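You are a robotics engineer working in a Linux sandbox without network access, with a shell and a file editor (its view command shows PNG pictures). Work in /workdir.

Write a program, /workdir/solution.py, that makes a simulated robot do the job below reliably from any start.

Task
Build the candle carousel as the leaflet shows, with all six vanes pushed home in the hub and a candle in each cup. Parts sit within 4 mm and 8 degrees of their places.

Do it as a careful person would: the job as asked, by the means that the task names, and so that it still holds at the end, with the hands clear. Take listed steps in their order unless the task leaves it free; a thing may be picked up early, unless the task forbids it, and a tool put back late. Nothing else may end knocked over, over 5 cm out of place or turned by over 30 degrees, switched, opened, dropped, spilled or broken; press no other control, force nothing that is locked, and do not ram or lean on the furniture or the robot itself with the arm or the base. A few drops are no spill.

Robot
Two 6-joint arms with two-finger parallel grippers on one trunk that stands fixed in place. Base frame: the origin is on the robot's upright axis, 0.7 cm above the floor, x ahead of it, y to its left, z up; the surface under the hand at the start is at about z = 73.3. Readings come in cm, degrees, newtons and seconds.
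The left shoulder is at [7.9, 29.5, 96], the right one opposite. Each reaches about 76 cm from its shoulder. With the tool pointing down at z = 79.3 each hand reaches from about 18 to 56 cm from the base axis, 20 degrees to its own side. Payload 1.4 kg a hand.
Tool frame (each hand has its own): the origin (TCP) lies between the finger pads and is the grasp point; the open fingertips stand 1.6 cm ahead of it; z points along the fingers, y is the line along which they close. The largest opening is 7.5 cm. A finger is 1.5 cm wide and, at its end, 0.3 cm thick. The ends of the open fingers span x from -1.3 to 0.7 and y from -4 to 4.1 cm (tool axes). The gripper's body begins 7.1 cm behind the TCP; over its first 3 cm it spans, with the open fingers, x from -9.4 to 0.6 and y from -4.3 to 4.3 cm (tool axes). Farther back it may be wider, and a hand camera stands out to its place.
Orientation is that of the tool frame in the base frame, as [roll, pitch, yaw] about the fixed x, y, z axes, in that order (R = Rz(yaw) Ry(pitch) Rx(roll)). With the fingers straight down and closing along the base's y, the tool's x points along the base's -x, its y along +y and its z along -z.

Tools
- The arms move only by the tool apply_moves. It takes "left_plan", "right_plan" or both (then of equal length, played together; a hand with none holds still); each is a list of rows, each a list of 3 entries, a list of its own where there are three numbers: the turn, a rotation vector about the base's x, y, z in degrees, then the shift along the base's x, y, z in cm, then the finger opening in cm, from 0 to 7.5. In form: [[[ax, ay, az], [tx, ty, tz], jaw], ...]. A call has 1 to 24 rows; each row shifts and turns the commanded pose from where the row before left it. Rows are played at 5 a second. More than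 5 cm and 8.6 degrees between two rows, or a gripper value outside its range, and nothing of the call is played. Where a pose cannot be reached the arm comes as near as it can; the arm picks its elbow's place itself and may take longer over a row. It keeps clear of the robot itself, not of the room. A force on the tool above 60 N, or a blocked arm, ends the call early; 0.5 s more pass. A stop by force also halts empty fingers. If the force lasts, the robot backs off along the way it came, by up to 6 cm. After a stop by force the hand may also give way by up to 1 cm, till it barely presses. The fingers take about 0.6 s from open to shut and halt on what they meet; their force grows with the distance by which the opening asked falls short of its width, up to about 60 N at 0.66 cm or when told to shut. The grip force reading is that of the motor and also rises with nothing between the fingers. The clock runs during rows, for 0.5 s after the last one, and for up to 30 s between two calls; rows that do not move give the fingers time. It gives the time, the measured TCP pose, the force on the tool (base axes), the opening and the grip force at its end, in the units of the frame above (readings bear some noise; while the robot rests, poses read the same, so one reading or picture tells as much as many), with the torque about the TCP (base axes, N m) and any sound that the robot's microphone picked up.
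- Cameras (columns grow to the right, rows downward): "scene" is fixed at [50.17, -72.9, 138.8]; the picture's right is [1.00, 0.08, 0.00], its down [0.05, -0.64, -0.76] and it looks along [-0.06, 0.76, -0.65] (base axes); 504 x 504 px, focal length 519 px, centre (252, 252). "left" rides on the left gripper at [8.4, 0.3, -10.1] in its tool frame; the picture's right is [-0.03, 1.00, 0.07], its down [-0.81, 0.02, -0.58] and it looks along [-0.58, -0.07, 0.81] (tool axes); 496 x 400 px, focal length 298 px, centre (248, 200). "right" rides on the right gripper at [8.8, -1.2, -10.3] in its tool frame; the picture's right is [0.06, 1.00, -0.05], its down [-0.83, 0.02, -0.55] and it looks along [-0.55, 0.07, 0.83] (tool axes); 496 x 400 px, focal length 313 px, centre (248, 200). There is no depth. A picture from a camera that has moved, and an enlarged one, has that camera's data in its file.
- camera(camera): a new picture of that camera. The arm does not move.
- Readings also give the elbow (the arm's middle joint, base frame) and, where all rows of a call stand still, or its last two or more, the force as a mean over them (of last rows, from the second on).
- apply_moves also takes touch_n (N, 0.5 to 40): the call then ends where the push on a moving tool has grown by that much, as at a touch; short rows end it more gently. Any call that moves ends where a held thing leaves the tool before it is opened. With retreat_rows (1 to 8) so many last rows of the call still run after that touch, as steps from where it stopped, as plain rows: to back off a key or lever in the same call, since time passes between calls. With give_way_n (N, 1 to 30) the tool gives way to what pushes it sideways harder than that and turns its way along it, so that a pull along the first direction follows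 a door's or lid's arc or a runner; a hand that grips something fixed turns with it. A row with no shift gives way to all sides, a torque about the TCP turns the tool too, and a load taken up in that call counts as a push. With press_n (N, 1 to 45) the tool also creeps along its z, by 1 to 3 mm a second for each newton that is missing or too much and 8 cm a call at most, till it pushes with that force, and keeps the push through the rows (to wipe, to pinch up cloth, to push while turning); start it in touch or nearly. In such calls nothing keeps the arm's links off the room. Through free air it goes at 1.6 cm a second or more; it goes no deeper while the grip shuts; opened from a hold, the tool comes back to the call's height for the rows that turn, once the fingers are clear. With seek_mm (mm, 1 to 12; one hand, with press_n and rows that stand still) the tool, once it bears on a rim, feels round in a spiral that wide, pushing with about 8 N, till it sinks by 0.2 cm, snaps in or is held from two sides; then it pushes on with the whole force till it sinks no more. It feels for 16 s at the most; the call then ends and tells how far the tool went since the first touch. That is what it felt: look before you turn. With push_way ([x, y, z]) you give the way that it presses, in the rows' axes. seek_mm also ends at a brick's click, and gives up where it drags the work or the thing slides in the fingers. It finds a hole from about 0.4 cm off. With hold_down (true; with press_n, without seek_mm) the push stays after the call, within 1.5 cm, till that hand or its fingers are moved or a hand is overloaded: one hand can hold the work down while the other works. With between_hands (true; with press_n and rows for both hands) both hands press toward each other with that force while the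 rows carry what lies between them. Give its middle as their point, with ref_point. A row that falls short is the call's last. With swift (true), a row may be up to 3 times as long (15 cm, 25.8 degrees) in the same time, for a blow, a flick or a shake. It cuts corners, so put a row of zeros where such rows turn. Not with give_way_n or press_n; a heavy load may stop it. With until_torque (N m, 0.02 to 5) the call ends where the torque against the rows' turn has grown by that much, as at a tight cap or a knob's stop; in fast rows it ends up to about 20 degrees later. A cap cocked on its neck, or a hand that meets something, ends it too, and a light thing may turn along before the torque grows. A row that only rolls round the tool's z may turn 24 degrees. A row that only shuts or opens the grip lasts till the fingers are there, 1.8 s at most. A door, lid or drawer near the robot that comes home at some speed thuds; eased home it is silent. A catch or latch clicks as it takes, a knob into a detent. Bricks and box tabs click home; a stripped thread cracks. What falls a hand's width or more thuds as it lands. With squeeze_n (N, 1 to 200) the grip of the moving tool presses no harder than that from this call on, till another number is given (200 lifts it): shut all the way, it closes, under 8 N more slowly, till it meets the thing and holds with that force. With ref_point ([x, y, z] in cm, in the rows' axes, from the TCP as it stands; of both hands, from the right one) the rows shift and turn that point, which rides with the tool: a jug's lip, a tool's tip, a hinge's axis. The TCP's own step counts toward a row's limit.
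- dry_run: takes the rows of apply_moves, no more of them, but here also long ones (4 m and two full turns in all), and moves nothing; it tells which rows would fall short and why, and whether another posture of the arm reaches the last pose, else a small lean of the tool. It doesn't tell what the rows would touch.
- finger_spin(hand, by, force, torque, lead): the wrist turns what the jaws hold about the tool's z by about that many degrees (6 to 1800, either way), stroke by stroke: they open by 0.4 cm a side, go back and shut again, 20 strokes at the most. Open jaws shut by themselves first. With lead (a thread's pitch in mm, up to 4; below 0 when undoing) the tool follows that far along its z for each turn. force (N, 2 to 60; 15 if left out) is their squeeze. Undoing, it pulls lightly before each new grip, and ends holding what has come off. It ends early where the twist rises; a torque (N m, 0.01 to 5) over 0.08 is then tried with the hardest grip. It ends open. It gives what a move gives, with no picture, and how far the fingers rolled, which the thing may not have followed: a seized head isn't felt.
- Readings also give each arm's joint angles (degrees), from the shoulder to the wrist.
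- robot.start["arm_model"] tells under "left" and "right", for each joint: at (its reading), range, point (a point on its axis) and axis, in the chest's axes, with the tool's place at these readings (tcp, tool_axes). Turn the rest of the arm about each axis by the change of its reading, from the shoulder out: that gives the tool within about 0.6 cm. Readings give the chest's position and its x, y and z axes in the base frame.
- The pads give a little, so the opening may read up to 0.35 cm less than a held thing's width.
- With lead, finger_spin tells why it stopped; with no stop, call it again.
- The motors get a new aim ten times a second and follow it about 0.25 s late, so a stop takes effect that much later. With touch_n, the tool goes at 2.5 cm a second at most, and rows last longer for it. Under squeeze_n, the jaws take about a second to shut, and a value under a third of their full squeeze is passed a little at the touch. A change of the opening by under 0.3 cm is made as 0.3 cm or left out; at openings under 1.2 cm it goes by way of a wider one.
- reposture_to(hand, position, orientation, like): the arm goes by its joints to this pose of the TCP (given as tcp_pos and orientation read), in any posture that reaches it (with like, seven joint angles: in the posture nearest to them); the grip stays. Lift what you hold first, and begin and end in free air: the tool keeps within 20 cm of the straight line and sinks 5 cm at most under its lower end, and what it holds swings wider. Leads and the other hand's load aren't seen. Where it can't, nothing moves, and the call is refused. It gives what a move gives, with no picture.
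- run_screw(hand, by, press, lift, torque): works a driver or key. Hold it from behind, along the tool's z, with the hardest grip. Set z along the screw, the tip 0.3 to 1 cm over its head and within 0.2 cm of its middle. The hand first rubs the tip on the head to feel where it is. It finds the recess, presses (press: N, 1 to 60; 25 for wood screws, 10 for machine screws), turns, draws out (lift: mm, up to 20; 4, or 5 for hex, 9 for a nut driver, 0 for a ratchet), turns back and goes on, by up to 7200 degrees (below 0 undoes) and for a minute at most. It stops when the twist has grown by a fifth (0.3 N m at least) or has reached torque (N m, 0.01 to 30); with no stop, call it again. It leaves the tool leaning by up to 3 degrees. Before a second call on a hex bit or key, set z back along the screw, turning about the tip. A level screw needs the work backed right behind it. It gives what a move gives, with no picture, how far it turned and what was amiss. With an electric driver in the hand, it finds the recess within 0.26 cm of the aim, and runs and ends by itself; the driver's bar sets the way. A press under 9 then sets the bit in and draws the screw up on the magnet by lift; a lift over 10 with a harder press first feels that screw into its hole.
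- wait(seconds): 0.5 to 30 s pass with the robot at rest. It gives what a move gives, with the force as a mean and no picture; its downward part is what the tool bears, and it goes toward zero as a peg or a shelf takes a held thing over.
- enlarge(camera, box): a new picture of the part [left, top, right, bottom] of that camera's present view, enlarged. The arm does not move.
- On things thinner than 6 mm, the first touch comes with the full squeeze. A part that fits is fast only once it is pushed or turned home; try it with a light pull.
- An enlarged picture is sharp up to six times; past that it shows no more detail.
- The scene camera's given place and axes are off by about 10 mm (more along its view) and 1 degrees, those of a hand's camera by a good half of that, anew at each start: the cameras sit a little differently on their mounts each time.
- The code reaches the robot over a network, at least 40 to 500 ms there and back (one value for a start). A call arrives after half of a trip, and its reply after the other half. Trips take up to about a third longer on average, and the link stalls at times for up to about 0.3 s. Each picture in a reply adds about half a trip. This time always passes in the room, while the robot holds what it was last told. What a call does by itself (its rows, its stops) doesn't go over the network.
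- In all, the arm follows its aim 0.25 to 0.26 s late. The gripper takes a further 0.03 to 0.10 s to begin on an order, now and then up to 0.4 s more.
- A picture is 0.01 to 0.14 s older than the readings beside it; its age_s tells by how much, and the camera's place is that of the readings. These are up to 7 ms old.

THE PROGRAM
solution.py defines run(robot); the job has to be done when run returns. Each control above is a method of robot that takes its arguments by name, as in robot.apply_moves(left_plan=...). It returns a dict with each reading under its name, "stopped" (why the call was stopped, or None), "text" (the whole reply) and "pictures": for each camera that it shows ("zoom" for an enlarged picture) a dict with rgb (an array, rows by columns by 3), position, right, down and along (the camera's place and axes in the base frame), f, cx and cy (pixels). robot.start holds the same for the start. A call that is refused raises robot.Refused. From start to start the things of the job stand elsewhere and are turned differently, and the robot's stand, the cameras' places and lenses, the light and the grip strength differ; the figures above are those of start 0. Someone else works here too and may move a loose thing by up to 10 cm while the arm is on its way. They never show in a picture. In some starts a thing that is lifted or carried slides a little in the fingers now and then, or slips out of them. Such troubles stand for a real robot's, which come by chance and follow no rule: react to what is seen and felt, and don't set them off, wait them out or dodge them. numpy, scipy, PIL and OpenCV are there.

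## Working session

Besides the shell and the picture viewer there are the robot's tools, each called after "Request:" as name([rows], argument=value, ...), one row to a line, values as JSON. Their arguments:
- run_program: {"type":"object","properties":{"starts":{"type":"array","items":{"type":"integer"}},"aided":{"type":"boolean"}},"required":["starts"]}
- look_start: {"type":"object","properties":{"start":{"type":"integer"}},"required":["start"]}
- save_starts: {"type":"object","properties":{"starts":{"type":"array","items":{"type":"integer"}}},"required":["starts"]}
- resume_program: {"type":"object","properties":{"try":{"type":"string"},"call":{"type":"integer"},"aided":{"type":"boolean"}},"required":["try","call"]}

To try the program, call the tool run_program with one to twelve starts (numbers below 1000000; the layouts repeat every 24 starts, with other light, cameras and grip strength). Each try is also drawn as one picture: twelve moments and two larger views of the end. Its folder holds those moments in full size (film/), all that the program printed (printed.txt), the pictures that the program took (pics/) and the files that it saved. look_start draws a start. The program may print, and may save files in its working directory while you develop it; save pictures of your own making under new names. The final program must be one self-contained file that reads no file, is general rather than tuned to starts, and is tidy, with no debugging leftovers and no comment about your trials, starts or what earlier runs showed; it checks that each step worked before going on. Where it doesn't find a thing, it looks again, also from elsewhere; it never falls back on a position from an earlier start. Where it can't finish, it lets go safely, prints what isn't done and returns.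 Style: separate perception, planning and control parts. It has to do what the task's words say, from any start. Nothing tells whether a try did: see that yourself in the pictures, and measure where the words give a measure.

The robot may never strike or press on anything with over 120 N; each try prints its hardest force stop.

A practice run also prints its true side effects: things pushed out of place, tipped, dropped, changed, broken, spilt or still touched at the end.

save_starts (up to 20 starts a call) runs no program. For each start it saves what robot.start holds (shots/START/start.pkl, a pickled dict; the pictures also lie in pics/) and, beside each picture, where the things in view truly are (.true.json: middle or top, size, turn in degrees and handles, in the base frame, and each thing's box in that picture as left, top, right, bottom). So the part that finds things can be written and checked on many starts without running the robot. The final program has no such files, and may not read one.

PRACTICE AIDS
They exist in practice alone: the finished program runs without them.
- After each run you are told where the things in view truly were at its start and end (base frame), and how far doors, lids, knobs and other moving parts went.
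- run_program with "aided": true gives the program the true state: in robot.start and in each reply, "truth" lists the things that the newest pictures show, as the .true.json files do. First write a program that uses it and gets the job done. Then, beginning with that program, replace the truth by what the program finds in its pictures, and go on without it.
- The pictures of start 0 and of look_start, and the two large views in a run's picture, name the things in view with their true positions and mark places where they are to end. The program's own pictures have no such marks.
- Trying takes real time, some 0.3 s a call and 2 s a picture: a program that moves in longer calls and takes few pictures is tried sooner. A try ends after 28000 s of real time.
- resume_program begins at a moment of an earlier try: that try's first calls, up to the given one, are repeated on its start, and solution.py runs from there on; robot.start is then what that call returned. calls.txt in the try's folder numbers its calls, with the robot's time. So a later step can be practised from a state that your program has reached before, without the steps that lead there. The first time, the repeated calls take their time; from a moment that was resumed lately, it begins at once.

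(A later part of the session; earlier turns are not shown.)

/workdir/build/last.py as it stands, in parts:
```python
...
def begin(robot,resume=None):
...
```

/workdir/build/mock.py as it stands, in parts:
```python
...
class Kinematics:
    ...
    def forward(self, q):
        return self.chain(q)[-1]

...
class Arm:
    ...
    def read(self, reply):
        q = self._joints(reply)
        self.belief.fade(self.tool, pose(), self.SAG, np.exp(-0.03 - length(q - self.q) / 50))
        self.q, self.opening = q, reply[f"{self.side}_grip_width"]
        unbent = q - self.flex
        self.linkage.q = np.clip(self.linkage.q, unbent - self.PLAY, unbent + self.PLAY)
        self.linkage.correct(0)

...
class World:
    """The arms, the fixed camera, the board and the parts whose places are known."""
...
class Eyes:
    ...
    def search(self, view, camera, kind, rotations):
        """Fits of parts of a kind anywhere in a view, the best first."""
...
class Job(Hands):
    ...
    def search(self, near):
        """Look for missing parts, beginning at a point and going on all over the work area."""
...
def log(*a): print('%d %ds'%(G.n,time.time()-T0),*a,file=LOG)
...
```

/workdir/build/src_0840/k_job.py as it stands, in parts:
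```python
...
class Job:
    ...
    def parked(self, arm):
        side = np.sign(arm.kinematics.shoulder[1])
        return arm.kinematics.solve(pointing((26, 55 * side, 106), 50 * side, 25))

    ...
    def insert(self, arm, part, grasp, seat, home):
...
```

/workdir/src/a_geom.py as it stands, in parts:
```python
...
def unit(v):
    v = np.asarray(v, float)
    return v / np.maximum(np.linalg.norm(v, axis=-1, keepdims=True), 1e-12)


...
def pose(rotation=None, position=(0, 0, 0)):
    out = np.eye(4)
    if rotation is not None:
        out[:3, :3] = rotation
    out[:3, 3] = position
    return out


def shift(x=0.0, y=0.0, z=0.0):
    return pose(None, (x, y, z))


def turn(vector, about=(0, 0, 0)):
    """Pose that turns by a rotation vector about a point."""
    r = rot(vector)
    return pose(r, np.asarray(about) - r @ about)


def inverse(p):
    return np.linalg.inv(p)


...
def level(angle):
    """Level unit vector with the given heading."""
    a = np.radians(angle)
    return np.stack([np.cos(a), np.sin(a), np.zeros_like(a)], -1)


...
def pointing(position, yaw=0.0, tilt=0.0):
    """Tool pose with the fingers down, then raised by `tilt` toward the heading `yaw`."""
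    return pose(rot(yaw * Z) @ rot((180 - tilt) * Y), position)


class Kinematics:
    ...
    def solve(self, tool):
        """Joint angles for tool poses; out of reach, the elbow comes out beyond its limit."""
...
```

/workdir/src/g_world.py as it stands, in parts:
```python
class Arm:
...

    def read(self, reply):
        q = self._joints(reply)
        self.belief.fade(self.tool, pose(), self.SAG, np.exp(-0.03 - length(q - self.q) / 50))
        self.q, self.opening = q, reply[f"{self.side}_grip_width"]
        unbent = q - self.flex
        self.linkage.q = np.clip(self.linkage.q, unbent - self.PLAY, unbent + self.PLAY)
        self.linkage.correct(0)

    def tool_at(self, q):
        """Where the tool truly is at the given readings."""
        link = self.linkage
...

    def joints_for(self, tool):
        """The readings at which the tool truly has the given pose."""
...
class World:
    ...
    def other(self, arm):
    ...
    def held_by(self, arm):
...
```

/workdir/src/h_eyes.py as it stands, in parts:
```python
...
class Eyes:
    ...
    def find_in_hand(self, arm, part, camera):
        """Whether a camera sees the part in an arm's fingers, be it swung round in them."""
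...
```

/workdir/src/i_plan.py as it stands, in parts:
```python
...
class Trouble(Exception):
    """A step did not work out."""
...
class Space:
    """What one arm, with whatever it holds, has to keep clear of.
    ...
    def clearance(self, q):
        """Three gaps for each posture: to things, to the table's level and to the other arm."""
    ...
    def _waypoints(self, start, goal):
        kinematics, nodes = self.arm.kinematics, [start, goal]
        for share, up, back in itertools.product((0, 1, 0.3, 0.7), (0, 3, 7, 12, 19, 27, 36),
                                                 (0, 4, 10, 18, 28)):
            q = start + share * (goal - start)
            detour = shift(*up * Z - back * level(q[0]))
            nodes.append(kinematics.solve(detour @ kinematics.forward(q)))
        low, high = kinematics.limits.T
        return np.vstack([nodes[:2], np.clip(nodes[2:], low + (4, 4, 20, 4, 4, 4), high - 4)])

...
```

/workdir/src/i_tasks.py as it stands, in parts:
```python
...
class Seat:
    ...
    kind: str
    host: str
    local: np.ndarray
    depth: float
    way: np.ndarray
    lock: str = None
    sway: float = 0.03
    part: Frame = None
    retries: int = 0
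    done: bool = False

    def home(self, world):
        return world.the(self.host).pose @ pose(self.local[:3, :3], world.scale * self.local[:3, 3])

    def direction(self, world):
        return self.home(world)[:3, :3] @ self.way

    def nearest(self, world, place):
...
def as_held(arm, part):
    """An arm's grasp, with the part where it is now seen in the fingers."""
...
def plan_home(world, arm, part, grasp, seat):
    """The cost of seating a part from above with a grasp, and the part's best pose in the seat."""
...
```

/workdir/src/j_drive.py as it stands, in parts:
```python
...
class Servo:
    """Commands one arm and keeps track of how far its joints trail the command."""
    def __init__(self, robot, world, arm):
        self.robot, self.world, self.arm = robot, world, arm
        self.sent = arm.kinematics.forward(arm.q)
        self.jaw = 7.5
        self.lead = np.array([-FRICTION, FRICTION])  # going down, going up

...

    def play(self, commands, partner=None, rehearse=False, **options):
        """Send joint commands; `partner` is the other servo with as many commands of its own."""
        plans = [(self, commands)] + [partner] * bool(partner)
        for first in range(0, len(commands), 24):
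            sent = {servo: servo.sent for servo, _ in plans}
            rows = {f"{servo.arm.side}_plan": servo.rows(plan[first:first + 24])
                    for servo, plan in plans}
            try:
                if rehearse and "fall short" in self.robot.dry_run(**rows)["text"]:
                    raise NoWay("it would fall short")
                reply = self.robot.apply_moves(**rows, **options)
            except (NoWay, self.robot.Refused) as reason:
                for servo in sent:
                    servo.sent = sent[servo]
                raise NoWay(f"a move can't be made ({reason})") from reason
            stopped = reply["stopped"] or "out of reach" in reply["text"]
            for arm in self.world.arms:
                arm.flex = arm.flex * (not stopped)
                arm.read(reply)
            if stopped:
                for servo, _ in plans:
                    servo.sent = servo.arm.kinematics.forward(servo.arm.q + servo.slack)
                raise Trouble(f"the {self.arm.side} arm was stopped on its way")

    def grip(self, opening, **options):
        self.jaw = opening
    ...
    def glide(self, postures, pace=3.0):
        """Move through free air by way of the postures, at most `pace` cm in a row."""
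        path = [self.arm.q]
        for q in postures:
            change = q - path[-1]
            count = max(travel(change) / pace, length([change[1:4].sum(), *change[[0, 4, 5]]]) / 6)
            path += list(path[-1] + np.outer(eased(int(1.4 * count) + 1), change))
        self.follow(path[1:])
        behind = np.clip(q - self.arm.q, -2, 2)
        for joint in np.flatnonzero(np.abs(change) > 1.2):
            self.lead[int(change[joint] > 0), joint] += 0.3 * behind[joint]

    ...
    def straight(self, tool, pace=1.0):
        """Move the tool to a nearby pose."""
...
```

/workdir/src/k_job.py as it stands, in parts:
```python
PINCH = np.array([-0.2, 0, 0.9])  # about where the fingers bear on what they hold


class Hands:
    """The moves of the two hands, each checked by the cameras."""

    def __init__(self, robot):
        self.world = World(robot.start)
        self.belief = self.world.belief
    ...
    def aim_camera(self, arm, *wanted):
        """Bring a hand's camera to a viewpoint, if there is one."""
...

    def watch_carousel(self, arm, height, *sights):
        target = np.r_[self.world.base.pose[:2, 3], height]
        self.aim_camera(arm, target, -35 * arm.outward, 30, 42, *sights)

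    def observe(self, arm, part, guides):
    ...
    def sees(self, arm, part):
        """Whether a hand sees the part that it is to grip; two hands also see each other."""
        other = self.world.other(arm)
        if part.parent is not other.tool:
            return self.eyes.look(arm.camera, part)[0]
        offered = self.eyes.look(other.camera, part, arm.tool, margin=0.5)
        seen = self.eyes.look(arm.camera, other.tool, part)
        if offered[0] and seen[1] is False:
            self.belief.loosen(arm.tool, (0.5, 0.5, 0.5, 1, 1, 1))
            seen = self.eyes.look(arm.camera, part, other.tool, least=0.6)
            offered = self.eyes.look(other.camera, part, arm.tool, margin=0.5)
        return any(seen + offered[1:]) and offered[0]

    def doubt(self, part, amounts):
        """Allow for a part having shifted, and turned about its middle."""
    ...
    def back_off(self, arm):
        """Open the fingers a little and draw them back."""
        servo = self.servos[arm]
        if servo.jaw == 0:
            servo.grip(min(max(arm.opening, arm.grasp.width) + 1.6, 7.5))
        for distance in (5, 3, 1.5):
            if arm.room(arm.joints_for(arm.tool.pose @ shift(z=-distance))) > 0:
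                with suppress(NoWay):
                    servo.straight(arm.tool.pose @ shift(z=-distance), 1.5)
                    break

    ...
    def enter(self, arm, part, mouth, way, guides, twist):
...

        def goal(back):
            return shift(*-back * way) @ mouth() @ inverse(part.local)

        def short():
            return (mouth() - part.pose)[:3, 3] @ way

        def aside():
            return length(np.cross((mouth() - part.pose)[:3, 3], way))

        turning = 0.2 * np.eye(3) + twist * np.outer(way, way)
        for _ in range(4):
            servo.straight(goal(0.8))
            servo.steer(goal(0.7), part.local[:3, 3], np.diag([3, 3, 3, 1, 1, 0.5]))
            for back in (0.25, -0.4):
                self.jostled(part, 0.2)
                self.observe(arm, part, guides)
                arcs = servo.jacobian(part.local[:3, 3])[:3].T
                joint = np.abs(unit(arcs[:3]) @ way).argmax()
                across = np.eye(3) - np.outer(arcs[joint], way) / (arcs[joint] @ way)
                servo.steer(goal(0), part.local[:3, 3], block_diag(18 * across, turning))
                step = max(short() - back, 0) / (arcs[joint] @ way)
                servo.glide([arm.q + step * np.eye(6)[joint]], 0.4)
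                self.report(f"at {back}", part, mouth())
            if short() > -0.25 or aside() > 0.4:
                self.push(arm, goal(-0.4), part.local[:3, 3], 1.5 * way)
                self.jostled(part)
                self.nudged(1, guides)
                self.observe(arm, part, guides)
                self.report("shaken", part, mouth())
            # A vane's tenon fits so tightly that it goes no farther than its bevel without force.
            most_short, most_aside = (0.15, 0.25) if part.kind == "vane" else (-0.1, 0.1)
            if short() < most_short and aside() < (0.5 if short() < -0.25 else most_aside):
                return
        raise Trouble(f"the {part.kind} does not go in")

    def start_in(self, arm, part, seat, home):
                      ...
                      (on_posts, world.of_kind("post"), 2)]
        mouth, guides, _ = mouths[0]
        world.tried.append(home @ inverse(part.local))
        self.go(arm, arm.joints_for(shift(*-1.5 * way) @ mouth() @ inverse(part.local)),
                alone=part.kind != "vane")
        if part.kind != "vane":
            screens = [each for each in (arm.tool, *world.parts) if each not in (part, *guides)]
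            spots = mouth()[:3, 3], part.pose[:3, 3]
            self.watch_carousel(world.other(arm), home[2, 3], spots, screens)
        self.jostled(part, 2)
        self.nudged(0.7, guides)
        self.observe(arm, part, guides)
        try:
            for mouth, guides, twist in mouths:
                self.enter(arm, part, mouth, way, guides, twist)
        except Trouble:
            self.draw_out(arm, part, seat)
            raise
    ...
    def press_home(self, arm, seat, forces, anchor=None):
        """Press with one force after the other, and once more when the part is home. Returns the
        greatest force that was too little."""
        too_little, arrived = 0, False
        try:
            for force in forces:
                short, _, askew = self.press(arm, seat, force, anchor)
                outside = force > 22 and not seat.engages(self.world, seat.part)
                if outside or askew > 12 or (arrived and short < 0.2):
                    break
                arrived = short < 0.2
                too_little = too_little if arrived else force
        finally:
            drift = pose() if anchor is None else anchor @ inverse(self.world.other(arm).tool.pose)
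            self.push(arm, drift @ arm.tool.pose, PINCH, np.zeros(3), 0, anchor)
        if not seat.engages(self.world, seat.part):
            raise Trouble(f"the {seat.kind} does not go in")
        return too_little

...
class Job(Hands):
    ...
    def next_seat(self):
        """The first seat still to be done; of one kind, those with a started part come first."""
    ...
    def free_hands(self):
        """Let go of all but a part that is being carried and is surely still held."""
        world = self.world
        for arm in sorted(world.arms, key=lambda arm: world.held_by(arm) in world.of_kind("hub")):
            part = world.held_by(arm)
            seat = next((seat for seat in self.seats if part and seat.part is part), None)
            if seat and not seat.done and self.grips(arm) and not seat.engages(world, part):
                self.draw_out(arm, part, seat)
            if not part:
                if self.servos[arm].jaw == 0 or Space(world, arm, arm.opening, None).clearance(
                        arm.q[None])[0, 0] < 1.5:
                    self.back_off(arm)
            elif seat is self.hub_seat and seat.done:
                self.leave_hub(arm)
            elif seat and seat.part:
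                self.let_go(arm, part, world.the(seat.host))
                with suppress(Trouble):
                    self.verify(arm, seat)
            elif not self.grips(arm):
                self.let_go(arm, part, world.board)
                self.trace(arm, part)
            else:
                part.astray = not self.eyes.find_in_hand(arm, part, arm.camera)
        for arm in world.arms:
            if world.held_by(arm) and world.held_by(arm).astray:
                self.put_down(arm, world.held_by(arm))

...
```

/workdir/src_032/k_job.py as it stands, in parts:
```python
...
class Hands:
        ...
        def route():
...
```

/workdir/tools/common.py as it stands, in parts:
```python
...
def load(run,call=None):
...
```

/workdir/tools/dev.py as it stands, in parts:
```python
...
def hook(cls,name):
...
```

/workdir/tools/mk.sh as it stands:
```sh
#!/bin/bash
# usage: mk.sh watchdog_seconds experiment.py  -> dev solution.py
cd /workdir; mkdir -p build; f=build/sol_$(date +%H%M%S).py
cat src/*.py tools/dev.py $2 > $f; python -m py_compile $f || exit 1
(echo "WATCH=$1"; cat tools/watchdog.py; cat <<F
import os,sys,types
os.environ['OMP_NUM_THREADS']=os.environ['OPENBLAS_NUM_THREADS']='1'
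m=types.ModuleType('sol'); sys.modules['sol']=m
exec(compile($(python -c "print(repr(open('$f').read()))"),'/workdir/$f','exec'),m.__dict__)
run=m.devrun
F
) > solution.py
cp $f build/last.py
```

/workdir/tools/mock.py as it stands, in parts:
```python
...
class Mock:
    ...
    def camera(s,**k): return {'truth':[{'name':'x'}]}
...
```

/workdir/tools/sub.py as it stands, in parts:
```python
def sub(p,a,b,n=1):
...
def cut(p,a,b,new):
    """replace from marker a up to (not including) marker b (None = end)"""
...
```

```bash
cd /workdir; tools/lg.sh 038_start613 806 843 | cut -c1-170; grep -n "reposture" -r exp tools | head -5 | cut -c1-260; cat src/e_fit.py | sed -n 1,60p
```

```text
806 steer 1 True 1.1->0.3 [-0. 0.04 -0.03 0.3 0.21 -0.17]
807 see right vane True q0.88 n185 s5 [-0.1 0.06 0.01 -0.13 0.02 0.05]
807 steer 0 True 0.5->0.5 [0.04 -0.06 0. 0.33 0.13 -0.19]
807 * tool grasping [-0.04 0.07 -0.01 -0.33 -0.13 0.19]
808 grip 0 0.99 32.9
810 glide right 1 [49.15 -6.11 80.2] q [30. 56. 61. 50. -12. 34.]
811 regain right vane True from 0.86 [2.54 -0.18 -2.4 -2.92 -66.95 0.56]
815 glide right 2 [36.04 -12.04 87.02] q [32. 15. 113. 45. 12. -98.]
816 regain right vane False from 0.58 
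816 see right vane True q0.74 n46 s30 [0.13 0.1 -2.53 -2.85 -9.1 -0.8]
816 TAKE left vane [33.55 -9.21 89.48] cost 0.1 tilt 43 yaw -141 [9.4 0. 0.] [-0.33 0. 0.56]
820 glide left 3 [31.63 -3.16 95.89] q [-54. 0. 119. 17. -15. 85.]
821 see right vane True q0.74 n70 s7 [0.07 -0.01 -0.47 -1.56 1.46 -0.37]
822 see left tool True q0.82 n56 s15 [0.51 0.3 0.07 -0.46 -0.33 0.26]
822 see left vane False q0.42 n69 s8 [-0.16 0. 0.01 0.16 2.06 0.]
823 see left vane False q0.49 n41 s3 [-0.2 0.41 0.27 -0.69 -1.77 -0.6]
823 see left tool True q0.90 n69 s1 [0.01 0.09 -0.13 -0.16 -0.92 -0.44]
824 see right vane True q0.72 n66 s0 [0. 0. -0.02 -0.09 0.3 -0.03]
826 glide left 1 [32.03 -4.81 94.62] q [-54. 6. 113. 19. -15. 83.]
827 see right vane True q0.71 n66 s0 [0. 0. -0.01 -0.07 0.12 0.04]
828 see left tool True q0.88 n57 s2 [0.06 0.11 -0.03 -0.11 -0.13 -0.07]
828 see left vane False q0.50 n63 s22 [-0.28 0.05 -0.12 0.51 1.15 -1.53]
829 see left vane None q0.57 n53 s9 [-0.42 -0.09 -0.03 0.34 2.95 -2.6]
829 see left tool True q0.89 n62 s1 [-0.02 0.02 -0.02 -0.5 -0.85 0.16]
830 see right vane True q0.72 n67 s0 [-0. -0. -0. -0.05 -0.1 0.03]
831 TEXT None ['left hand out of reach, approached as far as the arm can: row 1 (row 1: the arm would meet the other arm; short by 2.3 cm and 5.0 degrees)']
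831 TROUBLE the left arm was stopped on its way ['step', 'fit_vane', 'fetch', 'hand_over', '<lambda>', 'close_on', 'reach', '<lambda>', 'steer', 'play']
831 CHECKPOINT stock scale 0.9986
832 TEXT dry left hand would fall short: row 1, 2 (row 1: the arm would meet the other arm; short by 1.5 cm and 1.0 degrees; another posture of the arm reaches the last p
833 TEXT dry left hand would fall short: row 1, 2 (row 1: the arm would meet the other arm; short by 1.4 cm and 1.0 degrees; another posture of the arm reaches the last p
835 glide left 1 [31.53 -4.12 95.07] q [-54. 4. 113. 22. -16. 84.]
836 regain right vane True [-0.06 0.01 -0.04 12.08 12.62 10.06]
837 see scene board True q0.92 n237 s1 [-0.01 0.01 -0.02 -0. -0. -0.01]
838 see scene base True q0.83 n283 s1 [-0.12 0.25 -0.07 0.02 -0.31 -0.87]
838 CHECKPOINT before vane scale 0.9987
838 PLAN none
@dataclass
class Fit:
    """Where a shape lies before a camera, and how well the picture bears that out."""
    relative: np.ndarray
    information: np.ndarray
    pull: np.ndarray
    quality: float
    wholeness: float
    support: int
    surprise: float

    @property
    def merit(self):
        return self.quality * min(1.0, 0.8 + self.support / 300) - 0.004 * self.surprise

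    @property
    def credit(self):
        """A stricter merit, for fits that come out of a wide search."""
        return min(self.merit, self.wholeness)


def all_round(scores, normals):
    """A mean of scores along an outline that is high only if it is so on every side."""
    weights = np.maximum(level(np.arange(0, 360, 60))[:, :2] @ normals.T, 0)**4 + 0.01
    return np.prod((weights / weights.sum(1, keepdims=True)) @ scores, 0)**(1 / 6)


class Matcher:
    """Aligns a shape's outline with the edges of a view.

    The seven unknowns are a nudge of the pose, in camera axes, and the change of size.
    `hidden` tells which points, in camera coordinates, other things cover."""

    def __init__(self, view, shape, relative, scale, spread, hidden=None):
        self.view, self.shape, self.hidden = view, shape, hidden
        self.relative, self.scale = relative, scale
        self.spread = spread + 1e-8 * np.eye(7)
        self.stiffness = np.linalg.inv(self.spread)

    def visible(self, change, most):
        """The part of the shape's outline that the view should show."""
        relative, scale = nudge(self.relative, change[:6]), self.scale + change[6]
        outline = self.shape.outline(inverse(relative)[:3, 3] / scale)
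        points = apply(relative, scale * outline[0])
        keep = np.flatnonzero(self.view.shows(self.view.pixels(points)) & (points[:, 2] > 2))
        keep = keep[::len(keep) // (2 * most) + 1]
        if self.hidden and len(keep):
            keep = keep[~self.hidden(points[keep])]
        return [column[keep[::len(keep) // most + 1]] for column in outline]

    def trace(self, change, outline):
        """Outline pixels, their normals, paints, depths and slopes against the unknowns."""
        relative, scale = nudge(self.relative, change[:6]), self.scale + change[6]
        arms, along, outward = (column @ relative[:3, :3].T for column in outline[:3])
        points = scale * arms + relative[:3, 3]
        pixels = self.view.pixels(points)
        normals = unit(self.view.pixels(points + 0.01 * along) - pixels)[:, ::-1] * (1, -1)
        normals[np.sum(normals * (self.view.pixels(points + 0.01 * outward) - pixels), 1) < 0] *= -1
        depth = points[:, 2:]
        slope = np.c_[normals, -np.sum(normals * points[:, :2] / depth, 1)] * self.view.f / depth
```

```bash
cd /workdir; cat tools/dev.py | cut -c1-260; ls tools
```

```text
# dev harness: exec'd after the sources inside module 'sol'
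import pickle, time, os, sys, traceback
np.set_printoptions(precision=2,suppress=True,linewidth=220)
def angle_between(a, b):
    return np.degrees(np.arccos(np.clip(np.sum(unit(a) * unit(b), -1), -1, 1)))
def draw(eyes,view,camera,parts=None,colour=(0,255,0),im=None):
    w=eyes.world
    if im is None: im=np.ascontiguousarray(view.rgb[:,:,::-1])
    for p in (w.parts if parts is None else parts):
        sh,sc=(SHAPES[p.kind],w.scale) if p.kind!='tool' else (hand_shape([a for a in w.arms if a.tool is p][0].opening),1)
        m=Matcher(view,sh,inverse(camera.pose)@p.pose,sc,np.eye(7),eyes.cover(camera,p) if p.kind!='tool' else None)
        o=m.visible(np.zeros(7),250)
        if len(o[0]):
            for u,v in np.round(m.trace(np.zeros(7),o)[0]).astype(int): im[v,u]=colour
    return im
def kind_of(name): return name.split()[-1]

LOG=open('log.txt','w',buffering=1); T0=time.time(); os.makedirs('o',exist_ok=True); os.makedirs('ck',exist_ok=True)
class G: credits=[]; dump=0.62; fit=None; n=0; truth=None; last=None; view=None; job=None; wait=0; saved=0; width={}; mock=None
def log(*a): print('%d %ds'%(G.n,time.time()-T0),*a,file=LOG)
class Proxy:
    def __init__(s,r): s.__dict__['r']=r
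    def __reduce__(s): return (getproxy,())
    def __getattr__(s,k):
        v=getattr(s.r,k)
        if k in('start','Refused'): return v
        def f(**kw):
            t=time.time(); r=v(**kw); G.n+=1; G.wait+=time.time()-t
            if r.get('truth'):
                G.truth=[t for t in G.truth or [] if not any(u['name']==t['name'] and length(np.subtract(u['centre'],t['centre']))<1 for u in r['truth'])]+r['truth']
            if k=='dry_run' and 'short' in r['text']: log('  TEXT dry',r['text'])
            if k=='apply_moves':
                G.last=r
                extra=[l for l in r['text'].split('\n') if l and not l.startswith(('time','left_','right_','chest','left joints','right joints','stops so far'))]
                if extra or r['stopped']: log('  TEXT',r['stopped'],extra)
            return r
        return f
def getproxy(): return G.proxy
def hook(cls,name):
    def deco(f):
        old=getattr(cls,name) if isinstance(cls,type) else cls[name]
        new=lambda *a,**k: f(old,*a,**k)
        setattr(cls,name,new) if isinstance(cls,type) else cls.__setitem__(name,new)
    return deco
def flush():
    if G.view: cv2.imwrite('o/%04d_%s.jpg'%tuple(G.view[:2]),G.view[3],[1,88]); G.view=None
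@hook(Matcher,'best')
def _(old,s,*a,**k):
    G.fit=old(s,*a,**k); G.prior=s.relative; G.credits=G.credits[-9:]+[round(float(G.fit.credit),2) if G.fit else 0]; return G.fit
@hook(Eyes,'match')
def _(old,s,view,cam,part,*a,**k):
    pk=None if G.mock else pickle.dumps((s.world,cam,part)); G.fit=None
    r=old(s,view,cam,part,*a,**k); f=G.fit
    if f and f.support>=25 and (f.merit<G.dump and (part.kind=='tool' or f.relative[2,3]<30)): pickle.dump((pk,dict(png=cv2.imencode('.png',view.rgb)[1],f=view.f,cx=view.centre[0]+.5,cy=view.centre[1]+.5)),open('ck/m%04d_%s.pkl'%(G.n,part.kind),'wb'))
    if not G.view or G.view[2] is not view: flush(); G.view=[G.n,cam.kind,view,np.ascontiguousarray(view.rgb[:,:,::-1])]
    draw(s,view,cam,[part],(0,255,0) if r else (255,0,255),G.view[3])
    if f: log('    see',cam.kind,part.kind,r,'q%.2f n%d s%.0f'%(f.quality,f.support,f.surprise),gap(G.prior,f.relative))
    return r
@hook(Eyes,'discover')
def _(old,s,view,cam,*a,**k):
    pickle.dump((s.world,dict(rgb=view.rgb,f=view.f,cx=view.centre[0]+.5,cy=view.centre[1]+.5),cam,a,k),open('ck/disc%04d.pkl'%G.n,'wb'))
    r=old(s,view,cam,*a,**k); log('discover',cam.kind,len(s.world.parts),'missing',[k for k in LOOKS for _ in range(LOOKS[k].count-len(s.world.of_kind(k)))]); return r
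@hook(Eyes,'locate_camera')
def _(old,s,arm,views):
    m=arm.camera.local; r=old(s,arm,views); log('mount',arm.side,gap(m,arm.camera.local),'q%.2f'%G.fit.quality); return r
@hook(Servo,'steer')
def _(old,s,goal,point,w,*a,**k):
    e=lambda: gap(s.arm.tool.pose@shift(*point),goal@shift(*point)); e0=e(); n=G.n; r=old(s,goal,point,w,*a,**k)
    log('   steer',G.n-n,r,'%.1f->%.1f'%(length(w@e0),length(w@e())),e()); return r
@hook(Servo,'glide')
def _(old,s,qs,*a,**k):
    r=old(s,qs,*a,**k); log('   glide',s.arm.side,len(qs),s.arm.tool.pose[:3,3],'q',s.arm.q.round(),'err',qs[-1]-s.arm.q); return r
@hook(Servo,'grip')
def _(old,s,o,**k):
    r=old(s,o,**k); log('   grip',round(o,2),s.arm.opening,G.last[s.arm.side+'_grasp_force']); return r
@hook(Hands,'close_on')
def _(old,s,arm,part,g,*a,**k):
    G.width[arm]=g.width; T=part.pose@g.local; log(' TAKE',arm.side,part.kind,s.world.middle(part),'cost %.1f'%g.cost,'tilt %.0f'%angle_between(T[:3,2],-Z),'yaw %.0f'%(heading(T[:3,1])-90),np.array(g.hold.spot),g.pinch); return old(s,arm,part,g,*a,**k)
@hook(globals(),'plan_fetch')
def _(old,*a):
    t=time.time(); r=old(*a); log(' PLAN %.1f'%r.cost,r.arm.side,'relay',r.relay and r.relay.hold.spot,('S'+r.part.kind[0])*r.staged+'%.1fs'%(time.time()-t)) if r else log(' PLAN none'); return r
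@hook(Eyes,'regain')
def _(old,s,view,cam,part,*a,**k):
    f=G.fit; p=part.pose; r=old(s,view,cam,part,*a,**k); log('    regain',cam.kind,part.kind,r,'from %.2f'%f.merit if f else '',gap(p,part.pose) if r else ''); G.fit=G.fit if r else f; return r
@hook(Eyes,'vet')
def _(old,s,cam,part):
    G.fit=None; r=old(s,cam,part); log('    vet',cam.kind,part.kind,part in s.world.parts,'lying'*bool(abs(part.pose[2,2])<.5),G.credits[-2:]); return r
@hook(World,'forget')
def _(old,s,part):
    log('  FORGET',part.kind,s.middle(part)); return old(s,part)
@hook(Job,'step')
def _(old,s):
    seat=s.next_seat(); checkpoint(s,'before '+(seat.kind if seat else 'end'))
    try: return old(s)
    except Trouble as t: log('TROUBLE',t,[f.name for f in traceback.extract_tb(t.__traceback__) if f.name!='_']); raise
@hook(Job,'take_stock')
def _(old,s,thorough):
    checkpoint(s,'stock')
    try: return old(s,thorough)
    except Trouble as t: log('TROUBLE',t,[f.name for f in traceback.extract_tb(t.__traceback__) if f.name!='_']); raise
def whole(robot,resume=None,stock=False):
    j=begin(robot,resume)
    if not resume: j.wake(); j.survey(); truth_check(j)
    if stock: j.take_stock(False)
    j.build(); j.withdraw(); u=[s.kind for s in j.seats if not s.done]; log('RESULT',u or 'built'); print(u or 'built')
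def report(s,what,part,h):
    log('  *',part.kind,what,gap(h,part.pose),'base',s.world.base.local[:2,3],'F',G.last['left_ft_force'],G.last['right_ft_force'])
Hands.report=report
Frame.astray=False; Arm.flex=np.zeros(6); Arm.grasp=None; Job.vane_force=8; Job.straightenings=0
def checkpoint(job,tag,extra=None):
    if G.mock: return log('CHECKPOINT',tag)
    for e in job.eyes.lenses.values(): e.__dict__.pop('halved',None)
    lenses=job.eyes.lenses; job.eyes.lenses={k:dict(rgb=v.rgb,f=v.f,cx=v.centre[0]+.5,cy=v.centre[1]+.5) for k,v in lenses.items()}
    pickle.dump((job,extra),open('ck/%04d.pkl'%G.n,'wb')); job.eyes.lenses=lenses; log('CHECKPOINT',tag,'scale %.4f'%job.world.scale)
def truth_check(job):
    out=[]
    for p in job.world.parts:
        c=[np.array(x['centre'])-job.world.middle(p) for x in G.truth or [] if kind_of(x['name'])==p.kind]
        if c: out.append('%s%s'%(p.kind[:2],min(c,key=length).round(1)))
    log('truth-est',' '.join(out))
def begin(robot,resume=None):
    G.proxy=Proxy(robot)
    if resume:
        G.job,extra=pickle.load(open('/workdir/runs/%s/ck/%04d.pkl'%resume,'rb')); G.n=resume[1]
        G.job.eyes.lenses={k:View(v) for k,v in G.job.eyes.lenses.items()}; G.extra=extra
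        for a in G.job.world.arms: a.outward=np.sign(a.kinematics.shoulder[1])
        G.job.world.__dict__.setdefault('tried',[])
        for a,b in zip(G.job.seats,leaflet()): a.lock,a.sway=b.lock,b.sway
        G.last={'left_ft_force':0,'right_ft_force':0}
    else: G.job=Job(G.proxy)
    return G.job
def devrun(robot):
    try: experiment(robot)
    except Exception: log(traceback.format_exc()); print(traceback.format_exc()[-300:])
    flush(); log('END cpu %.0f wait %.0f'%(time.process_time(),G.wait))
cams.py
common.py
dev.py
devarm.py
draw.py
final.py
fit2.py
fitdims.py
fitfinger.py
hues.py
kin1.py
kin2.py
lg.sh
mk.sh
mock.py
mocks.sh
mont.py
ov.sh
params.py
plans.sh
pre.py
sm.sh
st.py
sub.py
tab.py
testdet.py
vanes.py
view.py
watchdog.py
```

```bash
cd /workdir; cat > /tmp/st4.py <<'E'
import glob,re
for f in sorted(glob.glob('runs/03[348]_start*/log.txt')):
    L=[re.sub(' +',' ',l) for l in open(f).read().split('\n')]
    for i in range(2,len(L)-3):
        m=re.search(r'see (left|right) (\w+) False',L[i])
        if m and m[2]!='tool' and any(' tool ' in l and 'see' in l for l in L[i-2:i+4]):
            nxt=[l for l in L[i+1:i+4] if 'see %s %s'%(m[1],m[2]) in l]
            end=next((l for l in L[i:] if ' grip ' in l or 'TROUBLE' in l),'')
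            print(f[5:17],' '.join(L[i].split()[:8]),'->',' '.join(nxt[0].split()[5:8]) if nxt else '-','=>',' '.join(end.split()[2:9]))
E
python /tmp/st4.py | grep -v "038_start485\|038_start613" | head -40
python - <<'E'
import pickle,sys,glob,numpy as np
src=''.join(open(f).read() for f in sorted(glob.glob('/workdir/src/*.py')))
import types; m=types.ModuleType('sol'); sys.modules['sol']=m; exec(src,m.__dict__)
for f in sorted(glob.glob('/workdir/shots/*/start.pkl'))[:3]:
    s=pickle.load(open(f,'rb')); w=m.World(s)
    for a in w.arms:
        T=a.kinematics.forward(a.q); print(T[:3,3].round(2),s[a.side+'_tcp_pos'],m.Rotation.from_matrix(T[:3,:3]).as_euler('xyz',degrees=True).round(1),s[a.side+'_orientation'])
E
grep -n "reposture" -r build/*.py runs/017_start5/solution.py 2>/dev/null | head -2 | grep -o ".\{0,80\}reposture_to.\{0,200\}"; cat tools/mock.py | cut -c1-200 | head -70
```

```text
033_start20/ 958 2029s see left vane False q0.42 n191 -> - => grip 0 0.12 52.5
033_start20/ 962 2035s see left vane False q0.40 n200 -> - => grip 0 0.12 52.5
033_start20/ 970 2047s see left vane False q0.42 n198 -> - => grip 0 0.12 52.5
033_start5/l 864 1660s see left vane False q0.39 n147 -> - => grip 0 0.11 56.3
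033_start5/l 869 1666s see left vane False q0.40 n146 -> - => grip 0 0.11 56.3
033_start8/l 1256 2837s see left vane False q0.34 n213 -> - => grip 0 0.09 57.0
034_start244 677 1128s see left vane False q0.36 n219 -> - => grip 0 0.11 54.6
034_start244 681 1132s see left vane False q0.34 n222 -> - => grip 0 0.11 54.6
034_start244 687 1139s see left vane False q0.31 n244 -> - => grip 0 0.11 54.6
034_start247 967 2036s see left vane False q0.41 n210 -> - => grip 0 0.11 57.0
034_start251 415 946s see right candle False q0.26 n52 -> - => TROUBLE the fingers do not get to
034_start251 419 953s see right candle False q0.35 n47 -> - => TROUBLE the fingers do not get to
034_start251 429 969s see right candle False q0.41 n45 -> - => TROUBLE the fingers do not get to
[32.74 22.31 98.25] [32.69, 22.31, 98.2] [179.5   0.2 179.7] [179.5, 0.1, 179.7]
[ 29.07 -41.47  95.62] [29.04, -41.51, 95.56] [-179.8   -0.9  179.4] [-179.8, -1.0, 179.4]
[24.61 48.67 96.6 ] [24.6, 48.69, 96.61] [-180.    -0.5 -179.3] [179.9, -0.4, -179.3]
[ 27.68 -44.01  99.31] [27.7, -43.95, 99.32] [-179.6   -0.8  179.3] [-179.6, -0.7, 179.4]
[25.05 47.81 96.38] [25.05, 47.8, 96.38] [-179.8   -0.8 -179.3] [-179.8, -0.9, -179.3]
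[ 27.21 -44.7   96.46] [27.22, -44.71, 96.45] [-179.6   -0.5  179.5] [-179.6, -0.4, 179.5]
build/sol_072858.py:1678:    # does reposture_to set the commanded pose?
build/sol_072858.py:1680:    r=G.proxy.reposture_to(hand='left',position=T[:3,3].tolist(),orientation=Rotation.from_matrix(T[:3,:3]).as_euler('xyz',degrees=True).tolist(),like=list(robot.start['left_joint angles']))
# offline smoke test: perfect kinematic robot, perception always "sees" the estimate. usage: mock.py build/sol.py
import sys,types,os,numpy as np
d='/tmp/mock/'+os.environ.get('CK','x/').split('/')[0]; os.makedirs(d,exist_ok=True); os.chdir(d)
m=types.ModuleType('sol'); sys.modules['sol']=m; f=sys.argv[1]
exec(compile(open(f).read(),f,'exec'),m.__dict__)
class Mock:
    class Refused(Exception): pass
    rows=0; pics=0; T={}
    def dry_run(s,**k): return {'text':'every row is in reach'}
    def camera(s,**k): return {'truth':[{'name':'x'}]}
    def apply_moves(s,**k):
        j=m.G.job; r={'text':'','stopped':None}; Mock.rows+=len(k.get('left_plan') or k['right_plan'])+4
        for a in j.world.arms:
            q,o=a.q,a.opening; sv=j.servos[a]
            if a.side+'_plan' in k:
                T=s.T.get(a.side,a.kinematics.forward(a.q+sv.slack))
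                c=a.kinematics.solve(sv.sent)-sv.slack-a.flex/m.FLEX; q=c; o=k[a.side+'_plan'][-1][2]
                if o==0: o=m.G.width.get(a,1)
            r[a.side+'_joint angles']=np.insert(q*a.SIGNS[a.side]+(0,0,0,0,90,0),2,0); r[a.side+'_grip_width']=o; r[a.side+'_ft_force']=[0,0,0]; r[a.side+'_grasp_force']=0
        return r
def snap(*a,**k): Mock.pics+=1; return 1
m.Eyes.snap=snap; m.Eyes.match=lambda *a,**k: True; m.Eyes.discover=lambda *a,**k: []; m.Eyes.panorama=snap; m.Eyes.find_turns=lambda *a: None; m.Eyes.regain=lambda *a,**k: True
m.G.mock=Mock; m.devrun(Mock()); print('rows',Mock.rows,'pics',Mock.pics)
```

```bash
cd /workdir; cp -r src src_038 2>/dev/null; cat > /tmp/e1.py <<'E'
exec(open('/workdir/tools/sub.py').read())
J,K,G,P='src/j_drive.py','src/k_job.py','src/g_world.py','src/i_plan.py'
sub(J,'''        self.jaw = 7.5
''','''        self.adrift = False  # whether the robot's command may differ from the one sent
        self.jaw = 7.5
''')
sub(J,'''    def play(self, commands''','''    def settle(self):
        """Command outright the pose at which the arm stands, so that the command is known again."""
        here = self.arm.kinematics.forward(self.arm.q + self.slack)
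        angles = Rotation.from_matrix(here[:3, :3]).as_euler("xyz", degrees=True)
        with suppress(self.robot.Refused):
            reply = self.robot.reposture_to(hand=self.arm.side, position=here[:3, 3].tolist(),
                                            orientation=angles.tolist(), like=self.arm.readings)
            self.arm.read(reply)
            self.sent, self.adrift = here, bool(reply["stopped"])

    def play(self, commands''')
sub(J,'''        for first in range(0, len(commands), 24):
''','''        for servo, _ in plans:
            if servo.adrift:
                servo.settle()
        for first in range(0, len(commands), 24):
''')
sub(J,'''servo.arm.q + servo.slack)
                raise''','''servo.arm.q + servo.slack)
                    servo.adrift = True
                raise''')
sub(J,'''        behind = np.clip(q - self.arm.q, -2, 2)
        for joint in np.flatnonzero(np.abs(change) > 1.2):
''','''        self.adrift |= np.abs(q - self.arm.q).max() > 4.5
        behind = np.clip(q - self.arm.q, -2, 2) * (not self.adrift)
        for joint in np.flatnonzero(np.abs(change) > 1.2):
''')
sub(G,'''    def read(self, reply):''','''    @property
    def readings(self):
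        """The joint angles as the robot tells them."""
        return np.insert(self.q * self.SIGNS[self.side] + (0, 0, 0, 0, 90, 0), 2, 0).tolist()

    def read(self, reply):''')
sub(K,'''other.tool, least=0.6)
''','''other.tool, least=0.6)
            if seen[0] is False:
                self.eyes.find_in_hand(other, part, arm.camera)
                return False
''')
sub(K,'''        def goal(back):
            return shift(*-back * way) @ mouth() @ inverse(part.local)
''','''        # Depth is what the watching camera judges worst, so later tries aim nearer and farther.
        sight = gap(mouth(), self.world.other(arm).camera.pose)[:3]
        nearer = unit(sight - (sight @ way) * way)

        def goal(back):
            return shift(*offset * nearer - back * way) @ mouth() @ inverse(part.local)
''')
sub(K,'''        servo = self.servos[arm]

        # Depth''','''        servo = self.servos[arm]
        # Depth''')
sub(K,'''        turning = 0.2 * np.eye(3) + twist * np.outer(way, way)
        for _ in range(4):
''','''        def entered():
            return any(short() < most_short and aside() < most_aside
                       for most_short, most_aside in ENTERED.get(part.kind, ENTERED["candle"]))

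        turning = 0.2 * np.eye(3) + twist * np.outer(way, way)
        for offset in (0, 0, 0.2, -0.2):
''')
sub(K,"if short() > -0.25 or aside() > 0.4:","if short() > -0.25 or aside() > 0.4 or not entered():")
cut(K,"            # A vane's tenon fits so tightly","                return\n        raise Trouble(f\"the {part.kind} does not go in\")","            if entered():\n")
sub(K,'''what they hold

''','''what they hold

# How far short of a seat's mouth, and then how far beside it, a part that has entered may be seen.
# A vane's tenon goes no farther than its bevel without force, whereas the hub drops on freely.
ENTERED = {"candle": [(-0.1, 0.1), (-0.25, 0.5), (-0.4, 1.2)],
           "vane": [(0.15, 0.25), (-0.25, 0.5)], "hub": [(-0.5, 1.2)]}

''')
sub(K,"        too_little, arrived = 0, False\n","        too_little, arrived, enough_to_start = 0, False, 8 if anchor is None else 22\n")
sub(K,"outside = force > 22 and","outside = force > enough_to_start and")
sub(K,'''        self.aim_camera(arm, target, -35 * arm.outward, 30, 42, *sights)
''','''        aside = (-35, -35, -35, -65, -10)[len(self.world.tried) % 5]  # another side for a retry
        self.aim_camera(arm, target, aside * arm.outward, 30, 42, *sights)
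''')
sub(P,'''        low, high = kinematics.limits.T
        return np.vstack([nodes[:2]''','''        for yaw, up in itertools.product(range(0, 360, 60), (1, 12)):
            nodes.append(kinematics.solve(shift(*up * Z + 2 * level(yaw))
                                          @ kinematics.forward(start)))
        low, high = kinematics.limits.T
        return np.vstack([nodes[:2]''')
sub('tools/dev.py',"Frame.astray=False;","Frame.astray=False; Servo.adrift=False;")
sub('tools/dev.py',"@hook(Servo,'grip')","""@hook(Servo,'settle')
def _(old,s):
    q=s.arm.q; old(s); log('   SETTLE',s.arm.side,'adrift' if s.adrift else 'ok',s.arm.q-q)
@hook(Servo,'grip')""")
E
python /tmp/e1.py && grep -n "tried" src/*.py | cut -c1-150; cat tools/common.py | cut -c1-200; tools/lg.sh 038_start615 340 362 ' see | steer ' | head -30
```

```text
src/g_world.py:122:        self.tried = []
src/h_eyes.py:211:        tried, fits = [], []
src/h_eyes.py:214:            if len(tried) < 6 + 4 * LOOKS[kind].count and sum(
src/h_eyes.py:215:                    length(middle - other) < 1.5 for other in tried) < 2:
src/h_eyes.py:216:                tried.append(middle)
src/i_tasks.py:164:    """A cost for tool poses like those that were already tried in vain for the present step."""
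src/i_tasks.py:166:    for tried in world.tried:
src/i_tasks.py:167:        change = inverse(tried) @ tools
src/i_tasks.py:192:    cost += (5 + 8 * len(world.tried)) * np.maximum(0.5 - closing[0], 0)
src/k_job.py:59:        aside = (-35, -35, -35, -65, -10)[len(self.world.tried) % 5]  # another side for a retry
src/k_job.py:128:        self.world.tried.append(planned)
src/k_job.py:220:        self.world.tried.append(giver.tool_at(meeting[0]))
src/k_job.py:304:        world.tried.append(home @ inverse(part.local))
src/k_job.py:683:        self.world.tried.clear()
import glob,sys,pickle,json,time
for _f in sorted(glob.glob('/workdir/src/*.py')): exec(compile(open(_f).read(),_f,'exec'))
sys.path.insert(0,'/workdir/tools'); from mont import mont
np.set_printoptions(precision=2,suppress=True,linewidth=200)
exec(open('/workdir/tools/draw.py').read())

def angle_between(a, b):
    return np.degrees(np.arccos(np.clip(np.sum(unit(a) * unit(b), -1), -1, 1)))
import types
_m=types.ModuleType('sol'); _m.__dict__.update(globals()); _m.getproxy=lambda: None; sys.modules['sol']=_m
def load(run,call=None):
    f='/workdir/runs/%s/ck/%04d.pkl'%(run,call) if call is not None else sorted(glob.glob('/workdir/runs/%s/ck/0*.pkl'%run))[0]
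    j=pickle.load(open(f,'rb'))[0]; j.eyes.lenses={k:View(v) for k,v in j.eyes.lenses.items()}; return j
def loadm(f):
    pk,v=pickle.load(open(f,'rb')); w,cam,part=pickle.loads(pk); v['rgb']=cv2.imdecode(v['png'],1); e=Eyes.__new__(Eyes); e.world=w
    return e,View(v),cam,part
def loadd(f):
    w,v,cam,a,k=pickle.load(open(f,'rb')); e=Eyes.__new__(Eyes); e.world=w
    return e,View(v),cam
340 glide left 1 [55.24 41.29 82.66] q [28. 64. 57. 56. -38. -73.]
344 glide left 1 [55.05 41.13 80.41] q [28. 67. 57. 54. -38. -73.]
347 * tool grasping [-0.01 0.01 0.23 0.56 0.18 0.23]
348 grip 0 1.76 33.0
350 glide left 1 [54.35 40.74 83.67] q [28. 63. 57. 61. -38. -73.]
351 regain left candle True from 0.91 [-0.71 -0.76 -0.56 -2.54 0.94 2.38]
356 glide right 1 [24.82 -54.67 105.43] q [-52. -1. 88. 68. 1. -2.]
356 TROUBLE the left arm finds no free way ['step', 'fit_from_above', 'start_in', 'go', 'move', 'route', 'route', 'route', 'route']
356 CHECKPOINT stock scale 0.9679
357 regain left candle True from 0.80 [0.01 -0.03 0. -1.75 0.2 8.56]
359 CHECKPOINT before candle scale 0.9681
359 PLAN 4.0 left relay None 0.0s
360 TROUBLE the left arm finds no free way ['step', 'fit_from_above', 'start_in', 'go', 'move', 'route', 'route', 'route', 'route']
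360 CHECKPOINT stock scale 0.9681
361 regain left candle True from 0.87 [0.02 -0.04 -0.13 -0.32 0.36 -0.34]
```

```bash
cd /workdir; cat > /tmp/e2.py <<'E'
exec(open('/workdir/tools/sub.py').read())
K,T='src/k_job.py','src/i_tasks.py'
sub(K,'''        aside = (-35, -35, -35, -65, -10)[len(self.world.tried) % 5]  # another side for a retry
''','')
sub(K,"def watch_carousel(self, arm, height, *sights):","def watch_carousel(self, arm, height, aside=-35, *sights):")
sub(K,'''            self.watch_carousel(world.other(arm), home[2, 3], spots, screens)
''','''            aside = (-35, -70, 0)[seat.attempts % 3]
            self.watch_carousel(world.other(arm), home[2, 3], aside, spots, screens)
        seat.attempts += 1
''')
sub(T,"    retries: int = 0\n","    attempts: int = 0  # at starting a part here\n    retries: int = 0  # at pressing the started part home\n")
E
python /tmp/e2.py; cat > /tmp/t1.py <<'E'
exec(open('/workdir/tools/common.py').read())
for call in (359,363,367):
    try: j=load('038_start615',call)
    except Exception as e: print(e); continue
    w=j.world; arm=w.arms[0]; part=w.held_by(arm); seat=j.next_seat()
    cost,home=plan_home(w,arm,part,as_held(arm,part),seat)
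    q=arm.joints_for(shift(z=2.6)@home@inverse(part.local))
    sp=Space(w,arm,arm.opening,w.arms[1].q); print(sp.clearance(np.array([arm.q,q])))
    for goal in (q,parked(arm)):
        t=time.time()
        try: r=sp.route(goal); print(arm.tool.pose[:3,3],[arm.tool_at(x)[:3,3] for x in r],time.time()-t)
        except Trouble as e: print(e,time.time()-t)
    print([sp.clearance(arm.joints_for(shift(z=u)@arm.tool.pose)[None])[0,0].round(2) for u in range(0,16,2)])
E
timeout 300 python /tmp/t1.py
```

```text
[[-0.14  1.    2.3 ]
 [ 1.54  1.29  2.3 ]]
[54.51 40.51 83.7 ] [array([52.63, 40.62, 95.8 ]), array([ 43.45,  27.1 , 105.84]), array([39.33, 13.86, 96.8 ]), array([39.28, 14.  , 84.8 ])] 0.9592444896697998
[54.51 40.51 83.7 ] [array([52.63, 40.62, 95.8 ]), array([ 25.83,  54.64, 105.82])] 0.1715986728668213
[np.float64(-0.06), np.float64(-0.02), np.float64(0.02), np.float64(-0.04), np.float64(0.23), np.float64(1.55), np.float64(1.91), np.float64(2.3)]
[[-0.13  0.97  2.3 ]
 [ 1.54  1.29  2.3 ]]
[54.7  40.24 83.72] [array([54.74, 40.31, 86.8 ]), array([52.82, 40.36, 95.82]), array([ 49.51,  30.33, 103.65]), array([47.09, 21.01, 92.12]), array([39.91, 15.01, 84.96])] 1.167586326599121
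[54.7  40.24 83.72] [array([54.74, 40.31, 86.8 ]), array([52.82, 40.36, 95.82]), array([ 26.1 ,  54.52, 105.84])] 0.24317121505737305
[np.float64(-0.06), np.float64(-0.02), np.float64(0.02), np.float64(-0.05), np.float64(0.23), np.float64(1.55), np.float64(1.84), np.float64(2.3)]
[Errno 2] No such file or directory: '/workdir/runs/038_start615/ck/0367.pkl'
```

```bash
cd /workdir; cat > /tmp/e3.py <<'E'
exec(open('/workdir/tools/sub.py').read())
K='src/k_job.py'
sub(K,'''            if not part:
                if self.servos[arm].jaw == 0 or Space(world, arm, arm.opening, None).clearance(
                        arm.q[None])[0, 0] < 1.5:
''','''            clearance = Space(world, arm, arm.opening, None).clearance(arm.q[None])[0, 0]
            if not part:
                if self.servos[arm].jaw == 0 or clearance < 1.5:
''')
sub(K,'''            else:
                part.astray = not self.eyes.find_in_hand(arm, part, arm.camera)
''','''            else:
                if clearance < 0.3:
                    with suppress(NoWay):
                        self.servos[arm].straight(shift(z=3) @ arm.tool.pose)
                part.astray = not self.eyes.find_in_hand(arm, part, arm.camera)
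''')
E
python /tmp/e3.py; cat > exp/settle.py <<'E'
def experiment(robot):
    j=begin(robot); L,R=j.world.arms; sl,sr=j.servos[L],j.servos[R]
    P=lambda a,y,yaw=0,x=35: a.kinematics.solve(pointing((x,y,105),yaw,25))
    for a,s in ((L,sl),(R,sr)): s.glide([np.r_[a.q[0],parked(a)[1:]],parked(a)])
    sl.sent=shift(3,3,-1)@sl.sent@turn(6*X)
    for y in (30,20,40): sl.glide([P(L,y)])
    sr.glide([P(R,-6)]); sl.glide([P(L,16)])
    try: sl.play([P(L,y) for y in (13,10,7,4,2,2,2)])
    except Trouble as t: log(t)
    for y in (14,20,40,25):
        try: sl.glide([P(L,y)])
        except Trouble as t: log(t)
    sr.glide([parked(R)])
E
tools/mk.sh 300 exp/settle.py; timeout 200 python tools/pre.py
```

```text
missing [] [True, True, True] True
mount diff [ 0.01  0.   -0.02 -0.    0.    0.  ]
```

Request:
run_program(starts=[0], aided=true)

```text
start 0: the program ran to its end; ended at 65 s after 33 calls; force stops 0; side effects: none; picture: runs/039_start0/film.png
truly, at the start (base frame, cm): carousel turntable middle [55.2, 24.5, 83.1], turned -83.0 degrees; carousel post middle [53.4, 41.2, 82.2], turned 11.0 degrees; carousel post middle [53.9, 35.7, 82.2], turned -108.0 degrees; carousel bridge middle [28.6, 27.5, 73.8], turned 99.0 degrees; vane hub middle [36.7, 26.3, 76.4], turned 78.0 degrees; carousel vane middle [32.6, -5.6, 74.0], turned 84.0 degrees; carousel vane middle [40.0, -14.8, 74.7], turned 5.0 degrees; carousel vane middle [57.4, -10.1, 75.9], turned -85.0 degrees; carousel vane middle [40.0, -34.6, 74.4], turned 87.0 degrees; carousel vane middle [50.3, -24.3, 75.9], turned -85.0 degrees; carousel vane middle [61.4, -29.1, 74.7], turned 148.0 degrees; carousel candle middle [48.1, 38.1, 76.7], turned 125.0 degrees; carousel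 candle middle [42.7, 38.6, 76.7], turned -53.0 degrees; carousel candle middle [29.1, 46.3, 75.8], turned 71.0 degrees; carousel candle middle [44.8, 35.7, 76.7], turned -78.0 degrees; carousel project board middle [47.4, 6.7, 74.5], turned -85.0 degrees
truly, at the end (base frame, cm): carousel turntable middle [55.2, 24.5, 83.1], turned -83.0 degrees; carousel post middle [53.4, 41.2, 82.2], turned 11.0 degrees; carousel post middle [53.9, 35.7, 82.2], turned -108.0 degrees; carousel bridge middle [28.6, 27.5, 73.8], turned 99.0 degrees; vane hub middle [36.7, 26.3, 76.4], turned 78.0 degrees; carousel vane middle [32.6, -5.6, 74.0], turned 84.0 degrees; carousel vane middle [40.0, -14.8, 74.7], turned 5.0 degrees; carousel vane middle [57.4, -10.1, 75.9], turned -85.0 degrees; carousel vane middle [40.0, -34.6, 74.4], turned 87.0 degrees; carousel vane middle [50.3, -24.3, 75.9], turned -85.0 degrees; carousel vane middle [61.4, -29.1, 74.7], turned 148.0 degrees; carousel candle middle [48.1, 38.1, 76.7], turned 125.0 degrees; carousel candle middle [42.7, 38.6, 76.7], turned -53.0 degrees; carousel candle middle [29.1, 46.3, 75.8], turned 71.0 degrees; carousel candle middle [44.8, 35.7, 76.7], turned -78.0 degrees; carousel base middle [50.2, 7.0, 75.7], turned -85.0 degrees
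```

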